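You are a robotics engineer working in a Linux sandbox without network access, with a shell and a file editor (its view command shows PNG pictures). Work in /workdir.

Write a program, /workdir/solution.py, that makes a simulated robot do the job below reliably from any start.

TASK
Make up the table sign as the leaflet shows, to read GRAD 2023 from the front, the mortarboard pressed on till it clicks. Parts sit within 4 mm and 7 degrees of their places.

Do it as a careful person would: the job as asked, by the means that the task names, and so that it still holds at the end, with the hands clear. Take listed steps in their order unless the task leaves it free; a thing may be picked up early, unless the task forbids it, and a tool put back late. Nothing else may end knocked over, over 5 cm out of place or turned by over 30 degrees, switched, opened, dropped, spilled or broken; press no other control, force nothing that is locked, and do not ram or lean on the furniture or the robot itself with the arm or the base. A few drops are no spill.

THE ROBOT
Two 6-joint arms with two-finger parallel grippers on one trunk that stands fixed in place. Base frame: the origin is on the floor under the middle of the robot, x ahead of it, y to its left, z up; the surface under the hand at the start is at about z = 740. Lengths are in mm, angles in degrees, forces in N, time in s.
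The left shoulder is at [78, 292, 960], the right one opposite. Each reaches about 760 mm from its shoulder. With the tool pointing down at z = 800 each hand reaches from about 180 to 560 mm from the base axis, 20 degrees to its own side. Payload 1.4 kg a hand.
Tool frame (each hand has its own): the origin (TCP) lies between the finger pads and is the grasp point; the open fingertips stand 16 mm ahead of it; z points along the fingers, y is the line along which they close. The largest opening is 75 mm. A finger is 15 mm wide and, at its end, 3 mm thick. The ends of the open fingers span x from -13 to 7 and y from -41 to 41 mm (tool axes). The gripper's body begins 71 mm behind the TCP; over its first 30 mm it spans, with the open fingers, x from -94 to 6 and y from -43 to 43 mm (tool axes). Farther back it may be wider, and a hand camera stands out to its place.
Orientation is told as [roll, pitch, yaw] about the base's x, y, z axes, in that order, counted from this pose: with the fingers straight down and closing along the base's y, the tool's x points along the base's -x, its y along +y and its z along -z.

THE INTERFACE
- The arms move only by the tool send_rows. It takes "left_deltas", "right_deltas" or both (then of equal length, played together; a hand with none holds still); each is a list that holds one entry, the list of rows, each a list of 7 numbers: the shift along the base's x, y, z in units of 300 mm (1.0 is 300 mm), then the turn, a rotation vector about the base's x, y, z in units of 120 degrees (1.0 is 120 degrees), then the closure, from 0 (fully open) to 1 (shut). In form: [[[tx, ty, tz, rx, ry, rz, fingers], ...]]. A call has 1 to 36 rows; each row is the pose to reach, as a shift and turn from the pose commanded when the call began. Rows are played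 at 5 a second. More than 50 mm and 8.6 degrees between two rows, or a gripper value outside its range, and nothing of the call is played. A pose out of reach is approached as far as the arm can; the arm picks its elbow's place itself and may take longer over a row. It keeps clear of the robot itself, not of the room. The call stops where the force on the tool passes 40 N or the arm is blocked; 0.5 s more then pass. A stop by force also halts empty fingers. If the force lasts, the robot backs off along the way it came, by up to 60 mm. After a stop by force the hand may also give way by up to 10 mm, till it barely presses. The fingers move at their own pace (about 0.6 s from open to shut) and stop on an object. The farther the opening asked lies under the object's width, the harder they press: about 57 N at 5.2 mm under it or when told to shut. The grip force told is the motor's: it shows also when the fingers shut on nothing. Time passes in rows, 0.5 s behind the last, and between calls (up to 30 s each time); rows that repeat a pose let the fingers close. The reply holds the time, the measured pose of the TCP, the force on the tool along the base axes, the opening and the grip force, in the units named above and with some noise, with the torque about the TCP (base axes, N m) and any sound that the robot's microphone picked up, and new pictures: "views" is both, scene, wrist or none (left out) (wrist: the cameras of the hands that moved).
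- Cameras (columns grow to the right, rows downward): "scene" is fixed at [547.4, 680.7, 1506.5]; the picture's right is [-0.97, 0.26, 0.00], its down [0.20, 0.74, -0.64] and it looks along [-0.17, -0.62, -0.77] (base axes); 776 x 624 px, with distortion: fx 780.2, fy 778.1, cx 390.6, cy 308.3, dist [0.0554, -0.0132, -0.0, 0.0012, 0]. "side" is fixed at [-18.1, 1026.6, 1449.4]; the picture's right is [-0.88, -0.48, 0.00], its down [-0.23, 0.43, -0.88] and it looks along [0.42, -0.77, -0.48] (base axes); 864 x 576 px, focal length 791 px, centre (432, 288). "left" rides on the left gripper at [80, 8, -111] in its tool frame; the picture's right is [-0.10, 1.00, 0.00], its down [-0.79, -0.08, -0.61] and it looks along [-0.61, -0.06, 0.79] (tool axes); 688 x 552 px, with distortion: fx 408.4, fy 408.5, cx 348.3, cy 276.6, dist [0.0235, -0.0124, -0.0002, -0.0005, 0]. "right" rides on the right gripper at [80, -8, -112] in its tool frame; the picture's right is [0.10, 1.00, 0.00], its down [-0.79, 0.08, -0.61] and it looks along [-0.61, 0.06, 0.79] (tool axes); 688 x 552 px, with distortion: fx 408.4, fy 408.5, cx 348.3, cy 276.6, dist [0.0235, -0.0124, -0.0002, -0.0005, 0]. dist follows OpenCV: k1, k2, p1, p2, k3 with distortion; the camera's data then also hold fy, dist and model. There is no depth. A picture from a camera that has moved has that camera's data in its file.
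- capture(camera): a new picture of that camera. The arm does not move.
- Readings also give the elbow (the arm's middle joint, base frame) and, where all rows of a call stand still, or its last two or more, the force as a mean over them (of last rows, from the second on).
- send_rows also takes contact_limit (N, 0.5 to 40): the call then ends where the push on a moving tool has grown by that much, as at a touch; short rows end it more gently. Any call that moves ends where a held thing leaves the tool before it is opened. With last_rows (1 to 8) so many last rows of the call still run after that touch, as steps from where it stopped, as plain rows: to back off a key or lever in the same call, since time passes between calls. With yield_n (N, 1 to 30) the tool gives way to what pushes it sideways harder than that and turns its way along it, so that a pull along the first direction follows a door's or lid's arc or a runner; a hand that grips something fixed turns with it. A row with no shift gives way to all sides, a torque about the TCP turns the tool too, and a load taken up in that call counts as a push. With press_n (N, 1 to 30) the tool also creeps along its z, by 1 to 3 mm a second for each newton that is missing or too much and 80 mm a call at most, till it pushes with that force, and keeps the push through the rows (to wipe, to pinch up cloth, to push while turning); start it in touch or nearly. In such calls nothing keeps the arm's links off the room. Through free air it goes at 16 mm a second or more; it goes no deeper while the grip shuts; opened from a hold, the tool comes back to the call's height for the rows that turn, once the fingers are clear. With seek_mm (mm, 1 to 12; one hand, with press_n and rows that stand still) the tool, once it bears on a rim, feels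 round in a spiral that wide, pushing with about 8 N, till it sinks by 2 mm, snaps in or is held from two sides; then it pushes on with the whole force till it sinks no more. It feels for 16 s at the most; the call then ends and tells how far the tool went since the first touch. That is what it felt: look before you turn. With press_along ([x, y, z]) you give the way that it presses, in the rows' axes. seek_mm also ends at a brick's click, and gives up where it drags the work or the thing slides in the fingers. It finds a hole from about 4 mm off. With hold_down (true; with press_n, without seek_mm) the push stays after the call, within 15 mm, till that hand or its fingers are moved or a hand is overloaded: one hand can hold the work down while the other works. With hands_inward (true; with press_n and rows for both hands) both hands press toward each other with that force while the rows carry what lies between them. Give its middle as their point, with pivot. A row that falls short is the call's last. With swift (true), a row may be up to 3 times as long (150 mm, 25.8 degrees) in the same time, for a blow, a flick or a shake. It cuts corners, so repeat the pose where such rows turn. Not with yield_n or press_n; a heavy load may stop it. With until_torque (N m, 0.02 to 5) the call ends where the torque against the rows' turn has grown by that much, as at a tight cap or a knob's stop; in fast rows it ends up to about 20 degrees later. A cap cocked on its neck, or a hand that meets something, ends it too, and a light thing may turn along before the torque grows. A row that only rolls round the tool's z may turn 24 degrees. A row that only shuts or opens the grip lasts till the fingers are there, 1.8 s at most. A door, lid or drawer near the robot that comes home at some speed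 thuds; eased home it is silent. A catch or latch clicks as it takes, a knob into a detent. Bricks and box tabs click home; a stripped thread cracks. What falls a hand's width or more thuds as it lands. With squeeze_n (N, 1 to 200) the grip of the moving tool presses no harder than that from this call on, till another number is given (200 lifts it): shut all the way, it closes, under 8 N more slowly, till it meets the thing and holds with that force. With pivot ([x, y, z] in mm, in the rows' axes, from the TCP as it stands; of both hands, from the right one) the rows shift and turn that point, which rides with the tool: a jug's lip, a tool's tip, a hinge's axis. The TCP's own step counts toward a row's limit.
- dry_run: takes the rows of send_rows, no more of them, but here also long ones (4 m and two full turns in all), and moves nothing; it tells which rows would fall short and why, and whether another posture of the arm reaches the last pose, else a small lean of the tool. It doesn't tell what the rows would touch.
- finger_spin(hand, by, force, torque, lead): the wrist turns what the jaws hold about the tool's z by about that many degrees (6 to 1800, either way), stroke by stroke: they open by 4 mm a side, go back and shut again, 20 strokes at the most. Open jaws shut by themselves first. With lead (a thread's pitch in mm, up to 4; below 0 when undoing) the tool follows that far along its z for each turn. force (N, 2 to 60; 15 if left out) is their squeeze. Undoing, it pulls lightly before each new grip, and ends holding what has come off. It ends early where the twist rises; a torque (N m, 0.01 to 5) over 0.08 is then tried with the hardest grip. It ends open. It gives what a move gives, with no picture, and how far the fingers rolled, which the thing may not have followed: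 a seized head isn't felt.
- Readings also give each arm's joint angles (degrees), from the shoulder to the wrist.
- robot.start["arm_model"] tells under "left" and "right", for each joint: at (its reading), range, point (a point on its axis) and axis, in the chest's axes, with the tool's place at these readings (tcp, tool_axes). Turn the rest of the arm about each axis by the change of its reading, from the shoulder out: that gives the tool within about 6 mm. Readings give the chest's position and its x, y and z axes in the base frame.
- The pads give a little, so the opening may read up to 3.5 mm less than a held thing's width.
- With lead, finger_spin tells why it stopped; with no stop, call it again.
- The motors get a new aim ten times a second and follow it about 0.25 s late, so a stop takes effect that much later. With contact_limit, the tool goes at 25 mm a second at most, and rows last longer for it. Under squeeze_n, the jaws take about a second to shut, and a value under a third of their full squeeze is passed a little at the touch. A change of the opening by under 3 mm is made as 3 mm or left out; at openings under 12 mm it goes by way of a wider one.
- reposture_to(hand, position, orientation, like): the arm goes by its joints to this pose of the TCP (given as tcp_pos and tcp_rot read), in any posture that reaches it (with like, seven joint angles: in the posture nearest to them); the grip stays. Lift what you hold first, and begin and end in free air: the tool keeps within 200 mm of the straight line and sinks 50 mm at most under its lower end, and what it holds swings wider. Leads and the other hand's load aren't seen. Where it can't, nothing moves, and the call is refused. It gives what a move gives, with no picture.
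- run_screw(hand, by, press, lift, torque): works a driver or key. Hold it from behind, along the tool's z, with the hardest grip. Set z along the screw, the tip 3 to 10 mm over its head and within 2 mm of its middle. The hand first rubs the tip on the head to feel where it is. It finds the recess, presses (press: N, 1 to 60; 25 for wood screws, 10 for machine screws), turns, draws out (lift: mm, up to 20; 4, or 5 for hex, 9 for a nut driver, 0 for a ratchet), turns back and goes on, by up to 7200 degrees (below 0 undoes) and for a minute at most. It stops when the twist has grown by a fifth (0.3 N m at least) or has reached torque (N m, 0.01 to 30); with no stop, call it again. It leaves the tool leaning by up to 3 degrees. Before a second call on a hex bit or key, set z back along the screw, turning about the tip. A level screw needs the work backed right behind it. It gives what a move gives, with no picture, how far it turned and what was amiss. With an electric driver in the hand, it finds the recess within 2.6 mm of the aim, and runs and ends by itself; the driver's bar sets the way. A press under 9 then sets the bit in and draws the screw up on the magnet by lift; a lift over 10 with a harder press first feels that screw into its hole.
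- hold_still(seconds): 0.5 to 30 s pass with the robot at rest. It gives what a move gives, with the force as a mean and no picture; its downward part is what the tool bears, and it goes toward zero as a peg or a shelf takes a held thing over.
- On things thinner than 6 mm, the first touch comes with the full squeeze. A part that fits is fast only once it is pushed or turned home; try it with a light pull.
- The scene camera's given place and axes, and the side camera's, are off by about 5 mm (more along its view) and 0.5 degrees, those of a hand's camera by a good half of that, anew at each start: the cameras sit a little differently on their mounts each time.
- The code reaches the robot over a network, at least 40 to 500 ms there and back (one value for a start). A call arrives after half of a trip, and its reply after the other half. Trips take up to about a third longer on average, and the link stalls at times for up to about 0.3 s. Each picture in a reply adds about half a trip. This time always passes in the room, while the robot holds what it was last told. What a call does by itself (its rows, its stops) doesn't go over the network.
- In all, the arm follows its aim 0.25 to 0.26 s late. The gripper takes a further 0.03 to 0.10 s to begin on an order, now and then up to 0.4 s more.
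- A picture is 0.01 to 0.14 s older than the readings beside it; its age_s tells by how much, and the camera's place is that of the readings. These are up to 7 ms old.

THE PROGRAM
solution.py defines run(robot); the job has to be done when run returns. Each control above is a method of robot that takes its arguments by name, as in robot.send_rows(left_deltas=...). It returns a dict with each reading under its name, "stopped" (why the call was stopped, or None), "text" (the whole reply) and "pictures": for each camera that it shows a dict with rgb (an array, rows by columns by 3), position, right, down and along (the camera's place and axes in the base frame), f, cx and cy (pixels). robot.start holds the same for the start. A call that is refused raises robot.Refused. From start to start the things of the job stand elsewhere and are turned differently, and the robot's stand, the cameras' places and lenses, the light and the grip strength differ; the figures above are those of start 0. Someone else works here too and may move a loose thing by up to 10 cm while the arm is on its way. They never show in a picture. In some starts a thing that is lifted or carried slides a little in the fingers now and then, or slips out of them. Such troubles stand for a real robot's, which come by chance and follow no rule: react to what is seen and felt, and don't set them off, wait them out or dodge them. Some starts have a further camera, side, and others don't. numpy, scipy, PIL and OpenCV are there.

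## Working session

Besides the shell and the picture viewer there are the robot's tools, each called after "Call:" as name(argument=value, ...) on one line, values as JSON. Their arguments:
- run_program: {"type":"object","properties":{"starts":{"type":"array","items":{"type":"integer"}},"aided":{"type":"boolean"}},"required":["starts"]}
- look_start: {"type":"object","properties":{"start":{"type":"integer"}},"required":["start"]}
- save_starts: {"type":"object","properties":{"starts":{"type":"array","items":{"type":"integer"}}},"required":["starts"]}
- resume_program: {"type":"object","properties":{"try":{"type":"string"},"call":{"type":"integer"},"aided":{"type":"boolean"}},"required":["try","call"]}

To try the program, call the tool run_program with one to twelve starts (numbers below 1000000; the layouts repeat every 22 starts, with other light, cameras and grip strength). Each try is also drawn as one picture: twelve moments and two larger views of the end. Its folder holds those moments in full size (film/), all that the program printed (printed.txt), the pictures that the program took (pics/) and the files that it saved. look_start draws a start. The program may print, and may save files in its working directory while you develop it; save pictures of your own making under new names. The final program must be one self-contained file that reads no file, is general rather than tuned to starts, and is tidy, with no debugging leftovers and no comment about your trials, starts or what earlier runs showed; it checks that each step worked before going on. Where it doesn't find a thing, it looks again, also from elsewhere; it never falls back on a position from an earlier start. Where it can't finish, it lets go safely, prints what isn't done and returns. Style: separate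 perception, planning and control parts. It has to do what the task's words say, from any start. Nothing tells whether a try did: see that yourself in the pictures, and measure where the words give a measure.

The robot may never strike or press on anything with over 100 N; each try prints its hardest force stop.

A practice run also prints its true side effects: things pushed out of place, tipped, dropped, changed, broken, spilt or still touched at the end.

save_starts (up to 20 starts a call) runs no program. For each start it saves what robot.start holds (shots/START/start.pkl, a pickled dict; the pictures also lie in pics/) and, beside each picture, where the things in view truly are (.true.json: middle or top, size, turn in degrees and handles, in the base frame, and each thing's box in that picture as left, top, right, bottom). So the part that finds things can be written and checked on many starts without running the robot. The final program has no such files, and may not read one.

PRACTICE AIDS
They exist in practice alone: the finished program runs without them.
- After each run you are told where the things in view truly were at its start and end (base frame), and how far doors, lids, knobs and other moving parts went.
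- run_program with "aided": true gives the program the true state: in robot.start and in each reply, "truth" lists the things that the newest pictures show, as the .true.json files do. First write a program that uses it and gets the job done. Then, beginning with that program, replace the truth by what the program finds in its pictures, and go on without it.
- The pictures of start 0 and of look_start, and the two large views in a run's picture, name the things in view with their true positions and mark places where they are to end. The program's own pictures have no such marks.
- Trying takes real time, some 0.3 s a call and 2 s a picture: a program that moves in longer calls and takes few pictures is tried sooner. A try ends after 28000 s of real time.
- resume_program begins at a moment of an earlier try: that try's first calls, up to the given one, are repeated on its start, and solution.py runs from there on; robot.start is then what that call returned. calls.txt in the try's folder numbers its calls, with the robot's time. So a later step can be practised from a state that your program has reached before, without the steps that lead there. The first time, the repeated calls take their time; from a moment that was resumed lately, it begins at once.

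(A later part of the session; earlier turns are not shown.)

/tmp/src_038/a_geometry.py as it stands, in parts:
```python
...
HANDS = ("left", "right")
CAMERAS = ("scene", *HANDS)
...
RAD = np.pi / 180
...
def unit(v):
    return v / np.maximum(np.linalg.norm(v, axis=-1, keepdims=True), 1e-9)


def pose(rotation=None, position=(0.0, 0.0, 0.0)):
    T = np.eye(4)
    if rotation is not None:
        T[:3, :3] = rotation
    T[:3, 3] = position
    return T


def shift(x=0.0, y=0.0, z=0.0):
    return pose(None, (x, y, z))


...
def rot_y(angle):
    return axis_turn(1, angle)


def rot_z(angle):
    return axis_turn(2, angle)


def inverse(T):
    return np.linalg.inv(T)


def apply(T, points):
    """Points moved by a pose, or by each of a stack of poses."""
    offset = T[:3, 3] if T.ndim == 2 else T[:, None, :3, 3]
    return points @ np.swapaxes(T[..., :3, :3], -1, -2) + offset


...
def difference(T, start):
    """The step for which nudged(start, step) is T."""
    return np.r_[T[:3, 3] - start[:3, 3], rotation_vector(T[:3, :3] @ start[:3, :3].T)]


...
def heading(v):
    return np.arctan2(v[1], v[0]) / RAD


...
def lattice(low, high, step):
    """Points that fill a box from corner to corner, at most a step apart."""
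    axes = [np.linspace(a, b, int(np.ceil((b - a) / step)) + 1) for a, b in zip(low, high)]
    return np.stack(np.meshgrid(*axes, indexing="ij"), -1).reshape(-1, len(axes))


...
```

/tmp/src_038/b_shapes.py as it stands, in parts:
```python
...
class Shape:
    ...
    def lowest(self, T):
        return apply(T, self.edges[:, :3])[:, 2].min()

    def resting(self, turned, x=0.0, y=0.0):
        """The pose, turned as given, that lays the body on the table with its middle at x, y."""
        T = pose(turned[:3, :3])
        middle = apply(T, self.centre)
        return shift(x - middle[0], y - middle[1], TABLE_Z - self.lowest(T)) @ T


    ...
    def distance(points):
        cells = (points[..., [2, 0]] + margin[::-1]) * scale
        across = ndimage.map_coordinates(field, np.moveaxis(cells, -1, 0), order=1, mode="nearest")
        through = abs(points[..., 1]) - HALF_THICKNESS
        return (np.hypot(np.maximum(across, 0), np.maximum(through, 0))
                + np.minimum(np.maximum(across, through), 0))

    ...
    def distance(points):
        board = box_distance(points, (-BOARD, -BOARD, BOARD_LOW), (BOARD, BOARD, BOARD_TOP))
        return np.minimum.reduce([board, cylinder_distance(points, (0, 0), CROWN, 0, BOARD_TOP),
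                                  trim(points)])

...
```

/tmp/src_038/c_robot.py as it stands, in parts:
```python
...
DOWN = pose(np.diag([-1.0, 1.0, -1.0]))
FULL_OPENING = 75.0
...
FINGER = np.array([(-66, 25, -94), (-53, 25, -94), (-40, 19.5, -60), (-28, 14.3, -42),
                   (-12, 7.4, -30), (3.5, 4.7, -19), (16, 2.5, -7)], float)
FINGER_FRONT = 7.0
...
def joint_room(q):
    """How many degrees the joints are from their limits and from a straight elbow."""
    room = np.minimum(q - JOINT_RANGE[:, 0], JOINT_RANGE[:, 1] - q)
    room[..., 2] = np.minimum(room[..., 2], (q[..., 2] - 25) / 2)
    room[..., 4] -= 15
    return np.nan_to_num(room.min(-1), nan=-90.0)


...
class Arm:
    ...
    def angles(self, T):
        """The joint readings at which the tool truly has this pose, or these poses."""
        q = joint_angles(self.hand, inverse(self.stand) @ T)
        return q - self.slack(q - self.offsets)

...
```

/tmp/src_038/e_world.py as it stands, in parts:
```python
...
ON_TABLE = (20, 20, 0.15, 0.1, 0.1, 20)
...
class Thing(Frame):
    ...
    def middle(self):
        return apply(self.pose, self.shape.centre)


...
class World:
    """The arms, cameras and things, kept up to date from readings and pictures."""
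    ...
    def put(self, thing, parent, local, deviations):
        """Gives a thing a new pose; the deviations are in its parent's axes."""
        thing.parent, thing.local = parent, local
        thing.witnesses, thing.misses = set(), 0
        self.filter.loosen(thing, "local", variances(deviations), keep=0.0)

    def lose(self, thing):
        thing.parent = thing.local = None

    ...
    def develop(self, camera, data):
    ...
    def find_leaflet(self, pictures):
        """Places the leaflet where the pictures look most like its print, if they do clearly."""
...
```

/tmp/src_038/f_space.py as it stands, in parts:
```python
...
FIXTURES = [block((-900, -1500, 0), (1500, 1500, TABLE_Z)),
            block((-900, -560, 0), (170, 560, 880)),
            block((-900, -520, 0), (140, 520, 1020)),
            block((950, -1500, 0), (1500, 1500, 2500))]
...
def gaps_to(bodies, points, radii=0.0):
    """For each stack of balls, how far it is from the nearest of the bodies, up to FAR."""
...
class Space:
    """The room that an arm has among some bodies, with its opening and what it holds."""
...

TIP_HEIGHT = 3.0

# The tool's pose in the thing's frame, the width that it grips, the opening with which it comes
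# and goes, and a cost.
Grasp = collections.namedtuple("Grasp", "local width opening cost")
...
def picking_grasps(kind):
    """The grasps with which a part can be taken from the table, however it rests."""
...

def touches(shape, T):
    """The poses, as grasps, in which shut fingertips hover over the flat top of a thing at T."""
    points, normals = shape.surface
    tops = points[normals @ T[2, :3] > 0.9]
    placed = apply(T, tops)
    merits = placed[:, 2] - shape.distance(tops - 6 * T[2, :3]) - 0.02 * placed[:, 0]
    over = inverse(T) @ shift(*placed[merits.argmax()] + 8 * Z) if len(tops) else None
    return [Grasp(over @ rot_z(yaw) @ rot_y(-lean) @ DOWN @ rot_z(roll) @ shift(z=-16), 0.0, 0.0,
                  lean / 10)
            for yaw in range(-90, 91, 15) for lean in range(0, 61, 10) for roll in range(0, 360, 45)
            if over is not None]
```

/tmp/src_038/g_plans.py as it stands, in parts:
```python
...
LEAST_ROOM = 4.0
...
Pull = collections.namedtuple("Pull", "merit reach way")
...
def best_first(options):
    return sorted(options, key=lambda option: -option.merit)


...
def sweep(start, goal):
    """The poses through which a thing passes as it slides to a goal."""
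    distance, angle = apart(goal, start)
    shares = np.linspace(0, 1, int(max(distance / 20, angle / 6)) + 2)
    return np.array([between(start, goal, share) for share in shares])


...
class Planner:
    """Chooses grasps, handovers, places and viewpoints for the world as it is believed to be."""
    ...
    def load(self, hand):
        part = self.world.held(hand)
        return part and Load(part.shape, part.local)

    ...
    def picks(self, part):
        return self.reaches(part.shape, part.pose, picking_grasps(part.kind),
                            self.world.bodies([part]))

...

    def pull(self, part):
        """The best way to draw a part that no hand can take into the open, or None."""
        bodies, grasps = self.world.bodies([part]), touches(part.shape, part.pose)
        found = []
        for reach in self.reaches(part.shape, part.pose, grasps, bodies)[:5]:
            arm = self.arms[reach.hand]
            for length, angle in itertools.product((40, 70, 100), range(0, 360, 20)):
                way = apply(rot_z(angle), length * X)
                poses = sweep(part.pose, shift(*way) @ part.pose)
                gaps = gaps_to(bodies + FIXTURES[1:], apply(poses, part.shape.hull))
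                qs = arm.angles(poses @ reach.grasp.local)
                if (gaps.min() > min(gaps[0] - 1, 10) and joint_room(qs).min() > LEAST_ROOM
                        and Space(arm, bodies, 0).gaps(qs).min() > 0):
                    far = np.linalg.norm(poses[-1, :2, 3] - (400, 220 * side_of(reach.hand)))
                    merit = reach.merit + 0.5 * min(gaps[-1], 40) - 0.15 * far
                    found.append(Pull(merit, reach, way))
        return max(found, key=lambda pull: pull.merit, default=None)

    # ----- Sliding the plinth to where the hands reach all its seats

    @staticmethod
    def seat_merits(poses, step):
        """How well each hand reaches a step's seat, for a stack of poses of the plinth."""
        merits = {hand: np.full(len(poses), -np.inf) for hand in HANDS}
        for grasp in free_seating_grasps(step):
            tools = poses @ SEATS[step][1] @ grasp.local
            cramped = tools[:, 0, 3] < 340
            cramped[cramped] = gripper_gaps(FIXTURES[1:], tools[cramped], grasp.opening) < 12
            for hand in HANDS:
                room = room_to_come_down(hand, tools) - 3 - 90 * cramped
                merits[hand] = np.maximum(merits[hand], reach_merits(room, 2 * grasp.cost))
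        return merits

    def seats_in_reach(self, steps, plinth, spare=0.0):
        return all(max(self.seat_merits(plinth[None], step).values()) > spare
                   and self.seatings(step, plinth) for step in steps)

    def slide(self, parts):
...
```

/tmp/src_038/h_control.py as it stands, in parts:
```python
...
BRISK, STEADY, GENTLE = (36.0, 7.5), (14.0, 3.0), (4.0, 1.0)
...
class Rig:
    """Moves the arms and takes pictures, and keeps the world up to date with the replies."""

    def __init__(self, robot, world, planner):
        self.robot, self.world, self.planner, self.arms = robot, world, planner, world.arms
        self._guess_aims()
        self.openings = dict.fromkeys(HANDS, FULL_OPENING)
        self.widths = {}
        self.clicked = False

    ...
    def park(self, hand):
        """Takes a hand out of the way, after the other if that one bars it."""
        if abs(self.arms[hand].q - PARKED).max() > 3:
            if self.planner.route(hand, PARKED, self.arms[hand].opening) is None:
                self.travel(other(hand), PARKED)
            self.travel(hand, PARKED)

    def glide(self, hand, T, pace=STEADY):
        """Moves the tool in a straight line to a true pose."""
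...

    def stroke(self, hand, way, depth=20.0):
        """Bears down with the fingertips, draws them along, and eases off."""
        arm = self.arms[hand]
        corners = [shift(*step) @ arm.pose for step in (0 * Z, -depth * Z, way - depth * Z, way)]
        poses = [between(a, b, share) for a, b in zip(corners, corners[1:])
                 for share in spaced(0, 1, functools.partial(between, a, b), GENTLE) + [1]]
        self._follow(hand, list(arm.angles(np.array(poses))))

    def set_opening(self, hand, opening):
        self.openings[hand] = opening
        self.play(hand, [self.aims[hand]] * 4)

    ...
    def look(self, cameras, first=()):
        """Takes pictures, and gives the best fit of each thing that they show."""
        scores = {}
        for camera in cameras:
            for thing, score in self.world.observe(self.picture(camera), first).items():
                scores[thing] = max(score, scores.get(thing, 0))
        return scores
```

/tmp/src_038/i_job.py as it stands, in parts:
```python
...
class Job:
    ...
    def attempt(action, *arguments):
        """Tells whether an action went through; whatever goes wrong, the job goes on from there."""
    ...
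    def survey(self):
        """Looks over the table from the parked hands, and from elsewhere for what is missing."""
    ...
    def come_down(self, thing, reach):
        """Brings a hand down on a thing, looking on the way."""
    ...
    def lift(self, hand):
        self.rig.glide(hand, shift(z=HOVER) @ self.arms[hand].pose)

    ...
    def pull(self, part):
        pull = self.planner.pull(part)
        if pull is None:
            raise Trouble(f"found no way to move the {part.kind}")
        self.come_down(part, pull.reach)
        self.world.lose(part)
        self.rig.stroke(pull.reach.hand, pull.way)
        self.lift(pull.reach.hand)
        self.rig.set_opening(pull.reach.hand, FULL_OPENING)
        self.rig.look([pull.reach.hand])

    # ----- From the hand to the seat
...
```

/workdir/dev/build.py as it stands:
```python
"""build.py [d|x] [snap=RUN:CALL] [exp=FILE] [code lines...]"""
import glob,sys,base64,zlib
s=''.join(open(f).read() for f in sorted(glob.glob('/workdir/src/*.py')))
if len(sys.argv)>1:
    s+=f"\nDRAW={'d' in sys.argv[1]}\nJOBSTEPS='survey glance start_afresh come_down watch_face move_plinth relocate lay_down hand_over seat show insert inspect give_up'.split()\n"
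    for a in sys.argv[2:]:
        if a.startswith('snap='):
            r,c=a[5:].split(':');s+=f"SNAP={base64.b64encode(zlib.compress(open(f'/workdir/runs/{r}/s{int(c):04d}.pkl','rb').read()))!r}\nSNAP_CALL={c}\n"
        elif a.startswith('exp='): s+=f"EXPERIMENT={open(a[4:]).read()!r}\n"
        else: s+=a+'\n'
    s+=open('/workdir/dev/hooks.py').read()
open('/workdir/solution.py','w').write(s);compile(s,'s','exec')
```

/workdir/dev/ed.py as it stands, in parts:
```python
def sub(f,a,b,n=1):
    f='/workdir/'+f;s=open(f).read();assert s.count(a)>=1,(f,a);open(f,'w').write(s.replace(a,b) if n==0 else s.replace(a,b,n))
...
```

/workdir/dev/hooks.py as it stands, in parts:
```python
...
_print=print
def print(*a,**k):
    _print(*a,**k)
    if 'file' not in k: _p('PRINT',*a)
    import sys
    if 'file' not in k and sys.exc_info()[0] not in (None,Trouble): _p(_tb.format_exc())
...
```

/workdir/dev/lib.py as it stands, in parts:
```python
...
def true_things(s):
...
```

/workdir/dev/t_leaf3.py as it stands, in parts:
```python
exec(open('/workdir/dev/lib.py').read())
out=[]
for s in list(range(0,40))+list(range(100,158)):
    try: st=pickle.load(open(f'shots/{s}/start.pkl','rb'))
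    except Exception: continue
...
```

```bash
cd /workdir && python3 - <<'E'
exec(open('/workdir/dev/ed.py').read())
s=open('src/f_space.py').read()
i=s.index('def touches(')
s=s[:i]+'''def hooking_spots(shape, T):
    """Places, level with its underside, in the holes of a thing at T and close round it."""
    reach = shape.radius + 15
    spots = lattice((-reach, -reach, 0), (reach, reach, 0), 3)
    spots += (*apply(T, shape.centre)[:2], shape.lowest(T))
    gaps = np.min([shape.distance(apply(inverse(T), spots + z * Z)) for z in (8, 20)], 0)
    kept = []
    for i in np.argsort(abs(gaps - 14))[:np.sum(abs(gaps - 14) < 7)]:
        if all(np.linalg.norm(spots[i] - spot) > 20 for spot in kept):
            kept.append(spots[i])
    return kept


def hooks(T, spot):
    """The poses, as grasps on a thing at T, in which shut fingertips stand just over a spot."""
    grasps = []
    for yaw, lean in itertools.product(range(-90, 91, 20), range(0, 61, 10)):
        for tip in rot_z(yaw) @ rot_y(-lean) @ DOWN @ rot_z(np.arange(0, 360, 45)):
            height = TIP_HEIGHT + 1 + FINGER_FRONT * abs(tip[2, 0])
            tool = shift(*spot + height * Z) @ tip @ shift(z=-FINGER[-1, 0])
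            grasps.append(Grasp(inverse(T) @ tool, 0.0, 0.0, lean / 10))
    return grasps
'''
open('src/f_space.py','w').write(s)
s=open('src/g_plans.py').read()
i=s.index('    def pull(self, part):');j=s.index('    # ----- Sliding the plinth')
s=s[:i]+'''    def pull(self, part):
        """The best way to hook or push a part that no hand can take into the open, or None."""
        shape, T, bodies = part.shape, part.pose, self.world.bodies([part])
        ways = []
        for length, angle in itertools.product((30, 60, 100), range(0, 360, 20)):
            way = apply(rot_z(angle), length * X)
            gaps = gaps_to(bodies + FIXTURES[1:], apply(sweep(T, shift(*way) @ T), shape.hull))
            if gaps.min() > min(gaps[0] - 1, 10):
                far = np.linalg.norm(abs(part.middle + way)[:2] - (400, 220))
                ways.append(Pull(0.5 * min(gaps[-1], 40) - 0.15 * far, None, way))
        found = []
        for spot in hooking_spots(shape, T):
            strokes = best_first(filter(None, (self._stroke(part, spot, way) for way in ways)))
            reaches = strokes and self.reaches(shape, T, hooks(T, spot), self.world.bodies())
            found += itertools.islice(
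                (Pull(stroke.merit + reach.merit, reach, stroke.way)
                 for stroke, reach in itertools.product(strokes, reaches[:4])
                 if self._can_stroke(part, reach, stroke.way)), 1)
        return max(found, key=lambda pull: pull.merit, default=None)

    @staticmethod
    def _stroke(part, spot, pull):
        """The stroke from a spot that moves a part a given way, or None if it would miss it."""
        ahead = np.arange(0, 26, 2.0)[:, None] * unit(pull.way)
        meets = part.shape.distance(apply(inverse(part.pose), spot + ahead + 8 * Z)) < 0
        aside = abs(np.cross(part.middle - spot, unit(pull.way))[2])
        if not meets.any() or aside > 0.3 * part.shape.radius:
            return None
        return Pull(pull.merit - 0.4 * aside, None, pull.way + 0.5 * ahead[meets.argmax()])

    def _can_stroke(self, part, reach, way):
        arm = self.arms[reach.hand]
        qs = arm.angles(sweep(part.pose, shift(*way) @ part.pose) @ reach.grasp.local)
        return (joint_room(qs).min() > LEAST_ROOM
                and Space(arm, self.world.bodies([part]), 0).gaps(qs).min() > 0)

'''+s[j:]
open('src/g_plans.py','w').write(s)
s=open('src/h_control.py').read()
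i=s.index('    def stroke(');j=s.index('    def set_opening')
open('src/h_control.py','w').write(s[:i]+s[j:])
sub('src/i_job.py','''        self.come_down(part, pull.reach)
        self.world.lose(part)
        self.rig.stroke(pull.reach.hand, pull.way)
        self.lift(pull.reach.hand)
        self.rig.set_opening(pull.reach.hand, FULL_OPENING)
        self.rig.look([pull.reach.hand])
''','''        hand = pull.reach.hand
        self.come_down(part, pull.reach)
        end = shift(*pull.way) @ part.pose @ pull.reach.grasp.local
        self.world.lose(part)
        self.rig.glide(hand, end, GENTLE)
        self.lift(hand)
        self.rig.set_opening(hand, FULL_OPENING)
        self.rig.look([hand])
''')
E
cat > dev/t_pull.py <<'E'
"""t_pull.py K N : displaced parts -> pickable? hook? old touch?"""
exec(open('/workdir/dev/lib.py').read())
K,N=int(sys.argv[1]),int(sys.argv[2])
old=open('/tmp/src_038/f_space.py').read();exec(old[old.index('def touches('):])
o=open('/tmp/src_038/g_plans.py').read();o=o[o.index('    def pull(self, part):'):o.index('    # ----- Sliding the plinth')]
exec('class Old(Planner):\n'+o)
rng=np.random.default_rng(K);t00=time.time()
for s in list(range(22))[K::N]:
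    st=pickle.load(open(f'shots/{s}/start.pkl','rb'))
    w=World(st);pics=[w.develop(c,st['pictures'][c]) for c in CAMERAS];w.find_leaflet(pics)
    tr=true_things(s);free=list(w.things)
    for k,T in tr:
        t=next((t for t in free if t.kind==k),None)
        if t: free.remove(t);w.put(t,None,T,ON_TABLE)
    pl,po=Planner(w),Old(w);n=0;hard=0
    for trial in range(70):
        part=w.parts[rng.integers(9)]
        if not part.known: continue
        T0=part.local;m=part.middle
        d=apply(rot_z(rng.uniform(0,360)),rng.uniform(40,100)*X)
        T=part.shape.resting(rot_z(rng.uniform(-30,30))@T0,*(m+d)[:2])
        if gaps_to(w.bodies([part])+FIXTURES[1:],apply(T[None],part.shape.hull))[0]<4: continue
        part.local=T;n+=1
        if not pl.picks(part):
            hard+=1;oldp=po.pull(part);line=f"{s} {part.kind} {part.middle[:2].round()} @{heading(T[:,0]):.0f} old {'y' if oldp else 'NO'}"
            for i in range(4):
                t0=time.process_time();p=pl.pull(part);dt=time.process_time()-t0
                if p is None: line+=f' | NONE {dt:.1f}s';break
                tool=part.pose@p.reach.grasp.local
                line+=f" | {p.reach.hand[0]} tip{(apply(tool,16*Z)-part.middle).round()} lean{np.arccos(-tool[2,2])/RAD:.0f} way{p.way[:2].round()} {dt:.1f}s"
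                part.local=shift(*(p.way-6*unit(p.way)))@part.local
                if pl.picks(part): line+=' OK';break
            print(line,flush=True)
        part.local=T0
    print('##',s,n,hard,flush=True)
E
(timeout 560 python3 dev/t_pull.py 0 2 > /tmp/p0.txt 2>&1 & timeout 560 python3 dev/t_pull.py 1 2 > /tmp/p1.txt 2>&1; wait); cat /tmp/p0.txt /tmp/p1.txt | cut -c1-230
```

```text
0 cap [563. -91.] @-165 old y | r tip[ 19. -37.  -5.] lean40 way[-21.  36.] 0.3s OK
0 R [545. 154.] @-109 old y | l tip[-60.   1.  -4.] lean10 way[38.  0.] 1.4s | l tip[-13.   4.  -2.] lean20 way[ 7. 37.] 1.6s OK
## 0 44 2
2 D [626. 440.] @-144 old y | l tip[40. 13. -0.] lean50 way[-101.  -37.] 1.1s OK
2 A [ 690. -188.] @-20 old y | r tip[-10. -57.  -0.] lean50 way[ 7. 37.] 0.9s | r tip[-10.  52.  -0.] lean50 way[  6. -36.] 0.9s | r tip[-10. -57.  -0.] lean50 way[ 7. 37.] 0.8s | r tip[-40.   7.  -1.] lean40 way[ 35. -13.] 0.8s
2 2 [434. 292.] @-102 old y | l tip[35. 24. -3.] lean10 way[-52. -44.] 1.0s OK
## 2 48 3
4 R [617.  68.] @-57 old y | l tip[31. 57.  1.] lean50 way[-19. -33.] 1.6s | l tip[ 1. 49. -4.] lean40 way[ -19. -108.] 1.9s OK
## 4 46 1
6 R [659. -64.] @-126 old y | r tip[ 28. -52.   1.] lean50 way[-34.  59.] 0.5s | r tip[ -1. -49.   1.] lean50 way[ 7. 37.] 1.5s OK
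6 0 [390.  41.] @-74 old y | l tip[  3. -32.  -4.] lean20 way[-19. 105.] 2.6s OK
6 0 [377.  28.] @-85 old y | l tip[ 3.  0. -3.] lean10 way[ 18. 103.] 2.4s OK
## 6 53 3
8 A [ 660. -246.] @-111 old y | r tip[ 7. 40. -1.] lean40 way[ -7. -37.] 0.9s OK
## 8 51 1
10 R [706.   4.] @-88 old y | l tip[-57.  -1.  -0.] lean50 way[37.  0.] 0.7s | l tip[-57.  -1.  -4.] lean60 way[37.  0.] 0.6s | l tip[-57.  28.  -4.] lean60 way[ 36. -13.] 0.5s | NONE 0.4s
10 R [693.  71.] @-50 old y | l tip[-22.  34.  -4.] lean40 way[ 19. -33.] 0.8s | l tip[-43.  16.  -4.] lean40 way[ 37. -13.] 0.8s | l tip[-43.  16.  -4.] lean50 way[ 37. -13.] 0.6s | l tip[-63. -10.  -4.] lean60 way[39. 14.] 0.5s
10 G [ 643. -514.] @-45 old y | r tip[-25. -57.  -0.] lean50 way[ 19. 108.] 1.0s OK
10 G [ 679. -522.] @-47 old y | r tip[-25. -57.   1.] lean50 way[ 19. 107.] 0.7s | r tip[-25. -57.   1.] lean50 way[19. 33.] 0.7s | r tip[-60. -19.  -1.] lean40 way[36. 13.] 0.7s | r tip[-60. -19.  -0.] lean50 way[36. 13.] 0.6s
10 R [698.  -9.] @-52 old y | l tip[ 7. 57. -4.] lean60 way[ -7. -41.] 0.9s | l tip[-37.  22.  -4.] lean50 way[ 29. -24.] 0.9s | r tip[-16. -60.  -0.] lean50 way[ 7. 38.] 0.8s | l tip[-57.  13.  -4.] lean60 way[ 39. -14.] 0.7s
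10 R [723.  30.] @-89 old y | l tip[-57.  -1.  -0.] lean50 way[37.  0.] 0.7s | l tip[-57.  -1.  -4.] lean60 way[37.  0.] 0.5s | NONE 0.5s
10 R [694.  61.] @-63 old y | l tip[-63.  -1.  -4.] lean30 way[38.  0.] 0.8s | l tip[-63.  -1.  -4.] lean40 way[38.  0.] 0.7s | l tip[-63.  -1.  -4.] lean60 way[38.  0.] 0.5s | l tip[-63.  -1.  -4.] lean60 way[38.  0.] 0.5s
## 10 52 7
## 12 48 0
14 R [723.  78.] @-42 old y | l tip[-52. -31.  -0.] lean50 way[52. 44.] 0.4s | l tip[-57.  -4.  -4.] lean50 way[40.  0.] 0.5s | l tip[-52. -31.  -4.] lean60 way[29. 24.] 0.4s | NONE 0.4s
14 R [728.  84.] @-60 old y | l tip[-49. -31.  -0.] lean50 way[29. 24.] 0.4s | l tip[-63.  -4.  -4.] lean50 way[38.  0.] 0.6s | l tip[-63.  -4.  -4.] lean60 way[38.  0.] 0.5s | NONE 0.4s
14 A [ 585. -107.] @-80 old y | r tip[-16.  -1.  -2.] lean20 way[-83. -69.] 0.7s OK
14 A [ 546. -136.] @-80 old y | r tip[55. 22. -4.] lean20 way[-101.  -37.] 2.0s OK
## 14 55 4
16 R [659.  82.] @-79 old y | l tip[-49. -43.   0.] lean40 way[29. 24.] 1.1s | l tip[-49. -43.  -1.] lean40 way[29. 24.] 1.0s OK
## 16 54 1
18 G [ 727. -434.] @-131 old y | r tip[-60.   1.  -1.] lean40 way[40.  0.] 0.7s | r tip[-60.   1.  -4.] lean60 way[40.  0.] 0.6s | r tip[-60.   1.  -4.] lean60 way[40.  0.] 0.5s | NONE 0.4s
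18 G [ 712. -398.] @-148 old y | r tip[-43.  -7.  -1.] lean40 way[36. 13.] 0.8s | r tip[-57.  28.  -4.] lean40 way[ 36. -13.] 0.6s | r tip[-57.  28.  -4.] lean50 way[ 36. -13.] 0.5s | r tip[-57.  28.  -4.] lean60 way[ 36. -13.] 0.
## 18 35 2
20 D [774. 242.] @-76 old y | l tip[-63.  25.  -4.] lean40 way[ 39. -14.] 0.6s | l tip[-63.  25.  -4.] lean50 way[ 39. -14.] 0.5s | NONE 0.4s
## 20 57 1
1 R [644.  63.] @-81 old y | l tip[-22.  37.  -1.] lean40 way[  6. -36.] 0.6s | l tip[-22.  37.  -1.] lean40 way[  6. -36.] 0.3s | NONE 0.1s
1 D [753. 115.] @-82 old y | l tip[-55. -25.  -4.] lean50 way[36. 13.] 0.6s | l tip[-60.  19.  -4.] lean50 way[ 36. -13.] 0.6s | NONE 0.5s
## 1 41 2
3 G [ 582. -561.] @-39 old y | r tip[-28. -52.   0.] lean40 way[54. 94.] 1.1s | r tip[-28. -52.   0.] lean40 way[19. 33.] 1.0s | r tip[  1. -60.   1.] lean50 way[-19. 107.] 1.0s OK
## 3 54 1
5 G [ 794. -394.] @-110 old y | r tip[-46.  43.  -4.] lean60 way[ 29. -24.] 0.5s | r tip[-46.  43.  -4.] lean60 way[ 29. -24.] 0.4s | NONE 0.4s
## 5 47 1
7 D [656. 189.] @-40 old y | l tip[ 31. -25.  -0.] lean50 way[-82.  69.] 1.2s OK
## 7 45 1
9 R [694.  84.] @-94 old y | NONE 0.3s
## 9 38 1
## 11 47 0
13 R [620. 108.] @-86 old y | l tip[-13.  -1.  -2.] lean30 way[-102.   37.] 1.1s OK
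13 G [ 764. -363.] @-116 old y | r tip[-63.   1.  -4.] lean40 way[38.  0.] 0.5s | r tip[-63.   1.  -4.] lean50 way[38.  0.] 0.4s | r tip[-63.   1.  -4.] lean60 way[38.  0.] 0.4s | NONE 0.3s
## 13 50 2
15 A [ 577. -249.] @-81 old y | r tip[-60.  19.  -4.] lean0 way[ 36. -13.] 1.1s OK
## 15 46 1
17 D [739. 282.] @-122 old y | l tip[-63.  -1.  -4.] lean30 way[39.  0.] 0.6s | l tip[-63.  -1.  -4.] lean40 way[39.  0.] 0.5s | l tip[-63.  -1.  -4.] lean50 way[39.  0.] 0.4s | NONE 0.4s
17 R [635. 227.] @-28 old y | l tip[ 37. -13.  -4.] lean30 way[-66.  24.] 0.9s OK
## 17 52 2
19 A [ 725. -203.] @-115 old y | r tip[-63.  -7.  -4.] lean40 way[69.  0.] 0.5s | r tip[-22. -34.  -4.] lean60 way[29. 24.] 0.5s | NONE 0.4s
## 19 62 1
21 R [628. 143.] @-51 old y | l tip[ 7. 57. -2.] lean30 way[ -7. -40.] 1.2s | l tip[-55.   7.  -2.] lean20 way[42.  0.] 1.3s | l tip[ 7. 57. -1.] lean40 way[ -7. -40.] 0.8s | l tip[-25.  31.  -1.] lean40 way[ 19. -32.] 1.2s
21 2 [472.  31.] @-62 old y | l tip[47. 15. -2.] lean20 way[-65. -24.] 1.1s OK
## 21 49 2
```

```bash
cd /workdir && python3 - <<'E'
exec(open('/workdir/dev/ed.py').read())
s=open('src/f_space.py').read()
i=s.index('def hooking_spots(')
s=s[:i]+'''def hooking_spots(shape, T):
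    """Places for the fingertips in the holes of a thing at T and close round it."""
    reach = shape.radius + 15
    spots = lattice((-reach, -reach, HOOK_HEIGHT), (reach, reach, HOOK_HEIGHT), 3)
    spots += (*apply(T, shape.centre)[:2], shape.lowest(T))
    gaps = np.min([shape.distance(apply(inverse(T), spots + z * Z)) for z in (0, 8)], 0)
    kept = []
    for i in np.argsort(abs(gaps - 12))[:np.sum(abs(gaps - 12) < 6)]:
        if all(np.linalg.norm(spots[i] - spot) > 11 for spot in kept):
            kept.append(spots[i])
    return kept


def hooks(T, spot):
    """The poses, as grasps on a thing at T, in which shut fingertips reach down to a spot."""
    grasps = []
    for yaw, lean in itertools.product(range(-90, 91, 15), (0, 20, 30, 40, 48, 55)):
        for tip in rot_z(yaw) @ rot_y(-lean) @ DOWN @ rot_z(np.arange(0, 360, 45)):
            tool = shift(*spot + FINGER_FRONT * abs(tip[2, 0]) * Z) @ tip @ shift(z=-FINGER[-1, 0])
            grasps.append(Grasp(inverse(T) @ tool, 0.0, 0.0, lean / 10))
    return grasps
'''
s=s.replace('''TIP_HEIGHT = 3.0
''','''TIP_HEIGHT = 3.0
# How high over the table the fingertips come down to hook a part, and how far they then sink.
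HOOK_HEIGHT, HOOK_SINK = 12.0, 7.0
''')
open('src/f_space.py','w').write(s)
s=open('src/g_plans.py').read()
i=s.index('    def pull(self, part):');j=s.index('    # ----- Sliding the plinth')
s=s[:i]+'''    # ----- Drawing a part that no hand can take into the open

    def pull(self, part):
        """The best stroke with shut fingertips, in a hole of a part or behind it, or None."""
        ways, found = self._ways_out(part), []
        for spot in hooking_spots(part.shape, part.pose):
            strokes = best_first(filter(None, (self._stroke(part, spot, way) for way in ways)))
            reaches = strokes and self.reaches(part.shape, part.pose, hooks(part.pose, spot),
                                               self.world.bodies())
            found += itertools.islice(
                (Pull(stroke.merit + reach.merit, reach, stroke.way)
                 for stroke, reach in itertools.product(strokes, reaches[:4])
                 if self._can_stroke(part, reach, stroke.way)), 1)
        return max(found, key=lambda pull: pull.merit, default=None)

    def _ways_out(self, part):
        """The shifts that bring a part nearer to a hand, or give it more room."""
        shape, bodies, ways = part.shape, self.world.bodies([part]), []
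        for length, angle in itertools.product((30, 60, 100), range(0, 360, 20)):
            way = apply(rot_z(angle), length * X)
            poses = sweep(part.pose, shift(*way) @ part.pose)
            gaps = gaps_to(bodies + FIXTURES[1:], apply(poses, shape.hull))
            far = np.linalg.norm(abs(apply(poses, shape.centre[None])[:, 0, :2]) - (400, 220), axis=1)
            ease = 0.2 * np.minimum(gaps, 40) - 0.15 * far
            if gaps.min() > min(gaps[0] - 1, 10):
                free = bool(self.reaches(shape, poses[-1], picking_grasps(part.kind), bodies))
                ways.append(Pull(ease[-1] - ease[0] + 25 * free, None, way))
        return [way for way in ways if way.merit > 1]

    @staticmethod
    def _stroke(part, spot, pull):
        """The stroke from a spot that moves a part a given way, or None if it would miss it."""
        ahead = np.arange(0, 26, 2.0)[:, None] * unit(pull.way)
        meets = part.shape.distance(apply(inverse(part.pose), spot + ahead)) < 0
        aside = abs(np.cross(part.middle - spot, unit(pull.way))[2])
        leads = (spot + ahead[meets.argmax()] - part.middle) @ unit(pull.way) > aside / 2
        if not meets.any() or (aside > 0.3 * part.shape.radius and not leads):
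            return None
        return Pull(pull.merit - 0.3 * aside, None, pull.way + 0.5 * ahead[meets.argmax()])

    def _can_stroke(self, part, reach, way):
        arm, start = self.arms[reach.hand], shift(z=-HOOK_SINK) @ part.pose @ reach.grasp.local
        qs = arm.angles(sweep(start, shift(*way) @ start))
        return (joint_room(qs).min() > LEAST_ROOM - 1
                and Space(arm, self.world.bodies([part]), 0).gaps(qs).min() > 0)

'''+s[j:]
open('src/g_plans.py','w').write(s)
sub('src/i_job.py','''        end = shift(*pull.way) @ part.pose @ pull.reach.grasp.local
        self.world.lose(part)
        self.rig.glide(hand, end, GENTLE)
''','''        start = shift(z=-HOOK_SINK) @ part.pose @ pull.reach.grasp.local
        self.world.lose(part)
        self.rig.glide(hand, start, GENTLE)
        self.rig.glide(hand, shift(*pull.way) @ start, GENTLE)
''')
E
(timeout 570 python3 dev/t_pull.py 0 2 > /tmp/p0.txt 2>&1 & timeout 570 python3 dev/t_pull.py 1 2 > /tmp/p1.txt 2>&1; wait); cat /tmp/p0.txt /tmp/p1.txt | grep -v '##' | cut -c1-200
```

```text
0 cap [563. -91.] @-165 old y | r tip[40.  1.  3.] lean40 way[-112.    0.] 1.4s OK
0 R [545. 154.] @-109 old y | l tip[-16.   4.   6.] lean20 way[30. 25.] 3.0s OK
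2 D [626. 440.] @-144 old y | l tip[40. 13.  8.] lean48 way[-101.  -37.] 2.3s OK
2 A [ 690. -188.] @-20 old y | r tip[ -4. -16.   9.] lean48 way[-109.    0.] 1.1s OK
2 2 [434. 292.] @-102 old y | l tip[44.  6.  4.] lean0 way[-62. -23.] 3.4s OK
4 R [617.  68.] @-57 old y | l tip[-13. -10.   8.] lean40 way[-83.  70.] 3.8s OK
6 R [659. -64.] @-126 old y | r tip[  7. -52.   9.] lean48 way[-7. 38.] 1.9s OK
6 0 [390.  41.] @-74 old y | l tip[  6. -29.   4.] lean20 way[-18. 104.] 5.3s OK
6 0 [377.  28.] @-85 old y | l tip[3. 0. 4.] lean0 way[ 18. 103.] 6.5s OK
8 A [ 660. -246.] @-111 old y | r tip[46. 19.  8.] lean48 way[-63. -23.] 1.6s OK
10 R [706.   4.] @-88 old y | r tip[  7. -37.   8.] lean55 way[-12.  68.] 1.7s OK
10 R [693.  71.] @-50 old y | l tip[-13. -10.   8.] lean48 way[-108.    0.] 1.1s OK
10 G [ 643. -514.] @-45 old y | r tip[ 16. -37.   8.] lean48 way[-53.  92.] 1.5s OK
10 G [ 679. -522.] @-47 old y | r tip[ -1. -60.   8.] lean55 way[-19. 109.] 1.3s OK
10 R [698.  -9.] @-52 old y | r tip[-10. -10.   8.] lean55 way[-83.  70.] 1.5s OK
10 R [723.  30.] @-89 old y | r tip[  7. -37.   4.] lean55 way[-34.  59.] 1.3s OK
10 R [694.  61.] @-63 old y | l tip[-13.  -4.   8.] lean48 way[-109.    0.] 1.1s OK
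14 R [723.  78.] @-42 old y | l tip[-40. -40.   8.] lean55 way[28. 24.] 1.0s | l tip[-10. -13.   8.] lean55 way[-109.    0.] 0.8s | l tip[-25. -52.   9.] lean48 way[18. 31.] 1.1s | NONE 0.4s
14 R [728.  84.] @-60 old y | l tip[-10.   1.   8.] lean48 way[-52.  90.] 1.0s OK
14 A [ 585. -107.] @-80 old y | r tip[-16.  -4.   6.] lean20 way[-82. -69.] 2.1s OK
14 A [ 546. -136.] @-80 old y | r tip[-16.  -4.   6.] lean20 way[-100.  -36.] 4.4s OK
16 R [659.  82.] @-79 old y | l tip[-13.  -4.   7.] lean40 way[-85.  71.] 1.9s OK
18 G [ 727. -434.] @-131 old y | r tip[ 16. -13.   8.] lean55 way[-81.  68.] 1.4s OK
18 G [ 712. -398.] @-148 old y | r tip[ 13. -16.   8.] lean55 way[-63.  23.] 1.2s OK
20 D [774. 242.] @-76 old y | l tip[-4. -1.  8.] lean55 way[-107.    0.] 1.0s OK
1 R [644.  63.] @-81 old y | l tip[ -7. -40.   8.] lean48 way[ 6. 36.] 1.5s OK
1 D [753. 115.] @-82 old y | l tip[ 4. -1.  8.] lean55 way[-54.  94.] 0.9s OK
3 G [ 582. -561.] @-39 old y | r tip[-13. -60.   8.] lean40 way[ 19. 105.] 1.9s OK
5 G [ 794. -394.] @-110 old y | r tip[-13. -37.   4.] lean55 way[ 19. 105.] 0.9s | NONE 0.6s
7 D [656. 189.] @-40 old y | l tip[ 43. -16.   8.] lean48 way[-103.   38.] 1.9s OK
9 R [694.  84.] @-94 old y | l tip[-16.   1.   8.] lean48 way[-83.  69.] 0.7s OK
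13 R [620. 108.] @-86 old y | l tip[-16.  -1.   6.] lean30 way[-101.   37.] 2.9s OK
13 G [ 764. -363.] @-116 old y | r tip[-1. 43.  4.] lean48 way[ -19. -105.] 1.1s OK
15 A [ 577. -249.] @-81 old y | r tip[-57.  22.   4.] lean0 way[ 34. -12.] 2.1s OK
17 D [739. 282.] @-122 old y | l tip[1. 1. 8.] lean55 way[-65. -24.] 1.5s OK
17 R [635. 227.] @-28 old y | l tip[43. -1.  8.] lean48 way[-108.    0.] 1.6s OK
19 A [ 725. -203.] @-115 old y | r tip[-13.   7.   9.] lean48 way[-83. -70.] 1.0s OK
21 R [628. 143.] @-51 old y | l tip[-34. -55.   6.] lean30 way[20. 35.] 1.8s OK
21 2 [472.  31.] @-62 old y | l tip[  6. -12.   6.] lean20 way[-54.  94.] 3.0s OK
```

```bash
cd /workdir && cat > dev/ex_pull.py <<'E'
def _adv(job):
    job.survey()
    for part in job.world.parts:
        for hand in HANDS: job.rig.park(hand)
        job.rig.look(CAMERAS)
        if not part.known: _print(part.kind,'unknown');continue
        T0=part.pose;m0=part.middle;keep={}
        orig=job.planner.pull
        def spy(p): keep['p']=orig(p);return keep['p']
        job.planner.pull=spy
        ok=job.attempt(job.pull,part);del job.planner.pull
        p=keep['p']
        if p is None: continue
        job.survey()
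        twins=[t for t in job.world.parts if t.kind==part.kind and t.known]
        t=min(twins,key=lambda t:np.linalg.norm(t.middle-m0-p.way),default=None)
        tool=T0@p.reach.grasp.local
        _print(part.kind,m0[:2].round(),p.reach.hand[0],'tip',(apply(tool,16*Z)-m0).round(),'lean %.0f'%(np.arccos(min(1,-tool[2,2]))/RAD),'way',p.way[:2].round(),'got',t and difference(t.pose,T0)[5].round(),t and (t.middle-m0).round())
    job.finished=True
Job.advance=_adv
E
python3 dev/build.py d exp=dev/ex_pull.py "CALL_CAP=1400" "CPU_CAP=700"
```

```text
(no output)
```

Call:
run_program(starts=[10,14,18,5])

```text
start 10: the program ran to its end; ended at 310 s after 172 calls; force stops 0; side effects: none; picture: runs/041_start10/film.png
truly, at the start (base frame, mm): sign plinth middle [449.0, -90.0, 779.0], turned 175.0 degrees; g-shaped letter middle [598.0, -482.0, 748.0], turned -75.0 degrees; r-shaped letter middle [651.0, 70.0, 748.0], turned -79.0 degrees; a-shaped letter middle [660.0, -280.0, 748.0], turned -53.0 degrees; d-shaped letter middle [660.0, 161.0, 748.0], turned -87.0 degrees; two-shaped numeral middle [347.0, -262.0, 748.0], turned -108.0 degrees; zero-shaped numeral middle [547.0, 185.0, 748.0], turned -78.0 degrees; two-shaped numeral middle [399.0, 59.0, 748.0], turned -82.0 degrees; three-shaped numeral middle [466.0, -365.0, 748.0], turned -113.0 degrees; mortarboard middle [474.0, -257.0, 751.0], turned 59.0 degrees
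truly, at the end (base frame, mm): sign plinth middle [449.0, -90.0, 779.0], turned 175.0 degrees; g-shaped letter middle [585.0, -387.0, 748.0], turned -83.0 degrees; r-shaped letter middle [566.0, 70.0, 748.0], turned -74.0 degrees; a-shaped letter middle [623.0, -255.0, 748.0], turned -51.0 degrees; d-shaped letter middle [670.0, 149.0, 748.0], turned -79.0 degrees; two-shaped numeral middle [372.0, -217.0, 748.0], turned -123.0 degrees; zero-shaped numeral middle [547.0, 185.0, 748.0], turned -78.0 degrees; two-shaped numeral middle [390.0, 137.0, 748.0], turned -33.0 degrees; three-shaped numeral middle [466.0, -365.0, 748.0], turned -113.0 degrees; mortarboard middle [487.0, -233.0, 751.0], turned 59.0 degrees
G [ 599. -485.] r tip [ 10. -37.   9.] lean 48 way [-19. 105.] got -7.0 [-12.  95.  -0.]
R [653.  68.] l tip [-16.  -1.   7.] lean 40 way [-107.    0.] got 4.0 [-86.  -0.   0.]
A [ 662. -283.] r tip [ 46. -19.   8.] lean 48 way [-67.  24.] got 3.0 [-37.  26.   0.]
D [661. 159.] l tip [-49.  40.   4.] lean 20 way [ 32. -27.] got 8.0 [ 10. -12.   0.]
2 [400.  56.] l tip [ 15. -29.   6.] lean 20 way [-19. 106.] got 49.0 [-10.  79.   0.]
Trouble: the 0 isn't where it was
0 [548. 183.] l tip [ 32. -24.   7.] lean 30 way [-83.  69.] got 0.0 [ 0. -0. -0.]
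2 [ 349. -265.] r tip [-24. -24.   4.] lean 0 way [33. 57.] got -16.0 [25. 45. -0.]
Trouble: the 3 isn't where it was
3 [ 467. -367.] r tip [ 35. -29.   4.] lean 0 way [-82.  69.] got 0.0 [-0.  0. -0.]
cap [ 473. -258.] r tip [-19. -34.   0.] lean 20 way [21. 36.] got -1.0 [14. 24. -0.]
The sign is made up.
calls 172 pics 94 clock 308 cpu 70

start 14: the program ran to its end; ended at 301 s after 182 calls; force stops 0; side effects: none; picture: runs/041_start14/film.png
truly, at the start (base frame, mm): sign plinth middle [463.0, -34.0, 779.0], turned -171.0 degrees; g-shaped letter middle [557.0, -395.0, 748.0], turned -83.0 degrees; r-shaped letter middle [667.0, 105.0, 748.0], turned -71.0 degrees; a-shaped letter middle [550.0, -178.0, 748.0], turned -62.0 degrees; d-shaped letter middle [624.0, 247.0, 748.0], turned -79.0 degrees; two-shaped numeral middle [335.0, -210.0, 748.0], turned -63.0 degrees; zero-shaped numeral middle [407.0, 233.0, 748.0], turned -117.0 degrees; two-shaped numeral middle [558.0, 148.0, 748.0], turned -122.0 degrees; three-shaped numeral middle [506.0, -291.0, 748.0], turned -80.0 degrees; mortarboard middle [344.0, -302.0, 751.0], turned -74.0 degrees
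truly, at the end (base frame, mm): sign plinth middle [463.0, -34.0, 779.0], turned -171.0 degrees; g-shaped letter middle [535.0, -360.0, 748.0], turned -81.0 degrees; r-shaped letter middle [686.0, 119.0, 748.0], turned -67.0 degrees; a-shaped letter middle [463.0, -202.0, 748.0], turned -69.0 degrees; d-shaped letter middle [535.0, 247.0, 748.0], turned -68.0 degrees; two-shaped numeral middle [351.0, -222.0, 748.0], turned -59.0 degrees; zero-shaped numeral middle [388.0, 223.0, 748.0], turned -135.0 degrees; two-shaped numeral middle [471.0, 179.0, 748.0], turned -121.0 degrees; three-shaped numeral middle [451.0, -300.0, 748.0], turned -74.0 degrees; mortarboard middle [358.0, -332.0, 751.0], turned -74.0 degrees
G [ 548. -400.] r tip [ 37. -34.   7.] lean 30 way [-53.  44.] got 1.0 [-21.  35.  -0.]
R [662. 100.] l tip [-46. -37.   7.] lean 40 way [28. 24.] got 4.0 [20. 13.  0.]
A [ 543. -183.] r tip [55. 16.  6.] lean 30 way [-101.  -37.] got -7.0 [-88. -24.   0.]
D [620. 242.] l tip [-4. -1.  6.] lean 30 way [-107.    0.] got 12.0 [-89.   1.   0.]
2 [ 328. -213.] r tip [-38.  15.   4.] lean 0 way [ 37. -13.] got 4.0 [ 16. -13.  -0.]
0 [402. 230.] l tip [44. 12.  4.] lean 0 way [-37. -13.] got -18.0 [-19. -10.  -0.]
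2 [553. 143.] l tip [ 41. -18.   4.] lean 20 way [-101.   37.] got 2.0 [-87.  32.   0.]
3 [ 498. -295.] r tip [50. -6.  4.] lean 0 way [-69.   0.] got 6.0 [-55.  -9.  -0.]
cap [ 339. -305.] r tip [-22.  34.   0.] lean 0 way [ 21. -36.] got -0.0 [ 13. -30.   0.]
The sign is made up.
calls 182 pics 96 clock 300 cpu 74

start 18: the program ran to its end; ended at 323 s after 182 calls; force stops 0; side effects: none; picture: runs/041_start18/film.png
truly, at the start (base frame, mm): sign plinth middle [602.0, -90.0, 779.0], turned -87.0 degrees; g-shaped letter middle [652.0, -431.0, 748.0], turned -126.0 degrees; r-shaped letter middle [552.0, 122.0, 748.0], turned -80.0 degrees; a-shaped letter middle [554.0, -292.0, 748.0], turned -86.0 degrees; d-shaped letter middle [661.0, 195.0, 748.0], turned -93.0 degrees; two-shaped numeral middle [440.0, -322.0, 748.0], turned -107.0 degrees; zero-shaped numeral middle [523.0, 217.0, 748.0], turned -91.0 degrees; two-shaped numeral middle [395.0, -27.0, 748.0], turned -76.0 degrees; three-shaped numeral middle [534.0, -360.0, 748.0], turned -82.0 degrees; mortarboard middle [374.0, -111.0, 751.0], turned 80.0 degrees
truly, at the end (base frame, mm): sign plinth middle [602.0, -90.0, 779.0], turned -87.0 degrees; g-shaped letter middle [650.0, -388.0, 748.0], turned -107.0 degrees; r-shaped letter middle [454.0, 115.0, 748.0], turned -73.0 degrees; a-shaped letter middle [530.0, -285.0, 748.0], turned -78.0 degrees; d-shaped letter middle [637.0, 128.0, 748.0], turned -91.0 degrees; two-shaped numeral middle [398.0, -248.0, 748.0], turned -82.0 degrees; zero-shaped numeral middle [426.0, 207.0, 748.0], turned -82.0 degrees; two-shaped numeral middle [422.0, -71.0, 748.0], turned -77.0 degrees; three-shaped numeral middle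 [440.0, -348.0, 748.0], turned -93.0 degrees; mortarboard middle [384.0, -168.0, 751.0], turned 90.0 degrees
G [ 646. -435.] r tip [ 10. -52.   9.] lean 48 way [-12.  66.] got 19.0 [-1. 44.  0.]
R [547. 121.] l tip [-13.  -4.   6.] lean 20 way [-108.    0.] got 6.0 [-98.  -6.   0.]
A [ 550. -294.] r tip [ 55. -13.   6.] lean 20 way [-35.  13.] got 8.0 [-23.   7.   0.]
D [657. 194.] l tip [40. 37.  8.] lean 55 way [-84. -71.] got 1.0 [-24. -67.   0.]
2 [ 436. -324.] r tip [ 15. -35.   4.] lean 0 way [-54.  94.] got 25.0 [-42.  74.  -0.]
0 [520. 216.] l tip [44.  0.  6.] lean 20 way [-106.    0.] got 9.0 [-97. -10.  -0.]
2 [391. -28.] l tip [-29.  24.   4.] lean 0 way [ 52. -44.] got -1.0 [ 26. -44.  -0.]
3 [ 530. -361.] r tip [50. -6.  6.] lean 20 way [-109.    0.] got -11.0 [-94.  11.   0.]
cap [ 368. -112.] l tip [-1. 40.  3.] lean 30 way [ 13. -71.] got 9.0 [  9. -58.  -0.]
The sign is made up.
calls 182 pics 96 clock 322 cpu 70

start 5: the program ran to its end; ended at 317 s after 178 calls; force stops 0; side effects: none; picture: runs/041_start5/film.png
truly, at the start (base frame, mm): sign plinth middle [474.0, 8.0, 779.0], turned 170.0 degrees; g-shaped letter middle [711.0, -365.0, 748.0], turned -97.0 degrees; r-shaped letter middle [548.0, 169.0, 748.0], turned -98.0 degrees; a-shaped letter middle [558.0, -301.0, 748.0], turned -73.0 degrees; d-shaped letter middle [627.0, 288.0, 748.0], turned -116.0 degrees; two-shaped numeral middle [389.0, -209.0, 748.0], turned -91.0 degrees; zero-shaped numeral middle [330.0, 215.0, 748.0], turned -97.0 degrees; two-shaped numeral middle [409.0, 155.0, 748.0], turned -82.0 degrees; three-shaped numeral middle [513.0, -404.0, 748.0], turned -45.0 degrees; mortarboard middle [337.0, -140.0, 751.0], turned -95.0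 degrees
truly, at the end (base frame, mm): sign plinth middle [474.0, 8.0, 779.0], turned 170.0 degrees; g-shaped letter middle [735.0, -368.0, 748.0], turned -99.0 degrees; r-shaped letter middle [484.0, 232.0, 748.0], turned -99.0 degrees; a-shaped letter middle [472.0, -270.0, 748.0], turned -67.0 degrees; d-shaped letter middle [541.0, 323.0, 748.0], turned -115.0 degrees; two-shaped numeral middle [364.0, -213.0, 748.0], turned -90.0 degrees; zero-shaped numeral middle [380.0, 238.0, 748.0], turned -102.0 degrees; two-shaped numeral middle [384.0, 158.0, 748.0], turned -86.0 degrees; three-shaped numeral middle [430.0, -377.0, 748.0], turned -25.0 degrees; mortarboard middle [391.0, -147.0, 751.0], turned -110.0 degrees
G [ 715. -362.] r tip [-57.  -1.   4.] lean 30 way [37.  0.] got -2.0 [28. -2.  0.]
R [556. 175.] l tip [ 43. -34.   6.] lean 30 way [-82.  69.] got -2.0 [-64.  62.   0.]
A [ 565. -298.] r tip [ 46. -19.   6.] lean 30 way [-101.   37.] got 6.0 [-86.  32.  -0.]
D [636. 294.] l tip [1. 1. 6.] lean 30 way [-102.   37.] got 1.0 [-86.  35.   0.]
2 [417. 161.] l tip [50. -6.  4.] lean 0 way [-39.   0.] got -4.0 [-25.   3.   0.]
0 [337. 221.] l tip [-44. -21.   4.] lean 0 way [65. 24.] got -5.0 [50. 22. -0.]
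2 [ 397. -205.] r tip [47. 12.  4.] lean 0 way [-36. -13.] got 1.0 [-25.  -4.   0.]
3 [ 521. -400.] r tip [38. -9.  5.] lean 20 way [-102.   37.] got 19.0 [-83.  27.  -0.]
cap [ 347. -136.] r tip [-43.   1.   0.] lean 0 way [67.  0.] got -14.0 [54. -8. -0.]
The sign is made up.
calls 178 pics 96 clock 316 cpu 78
```

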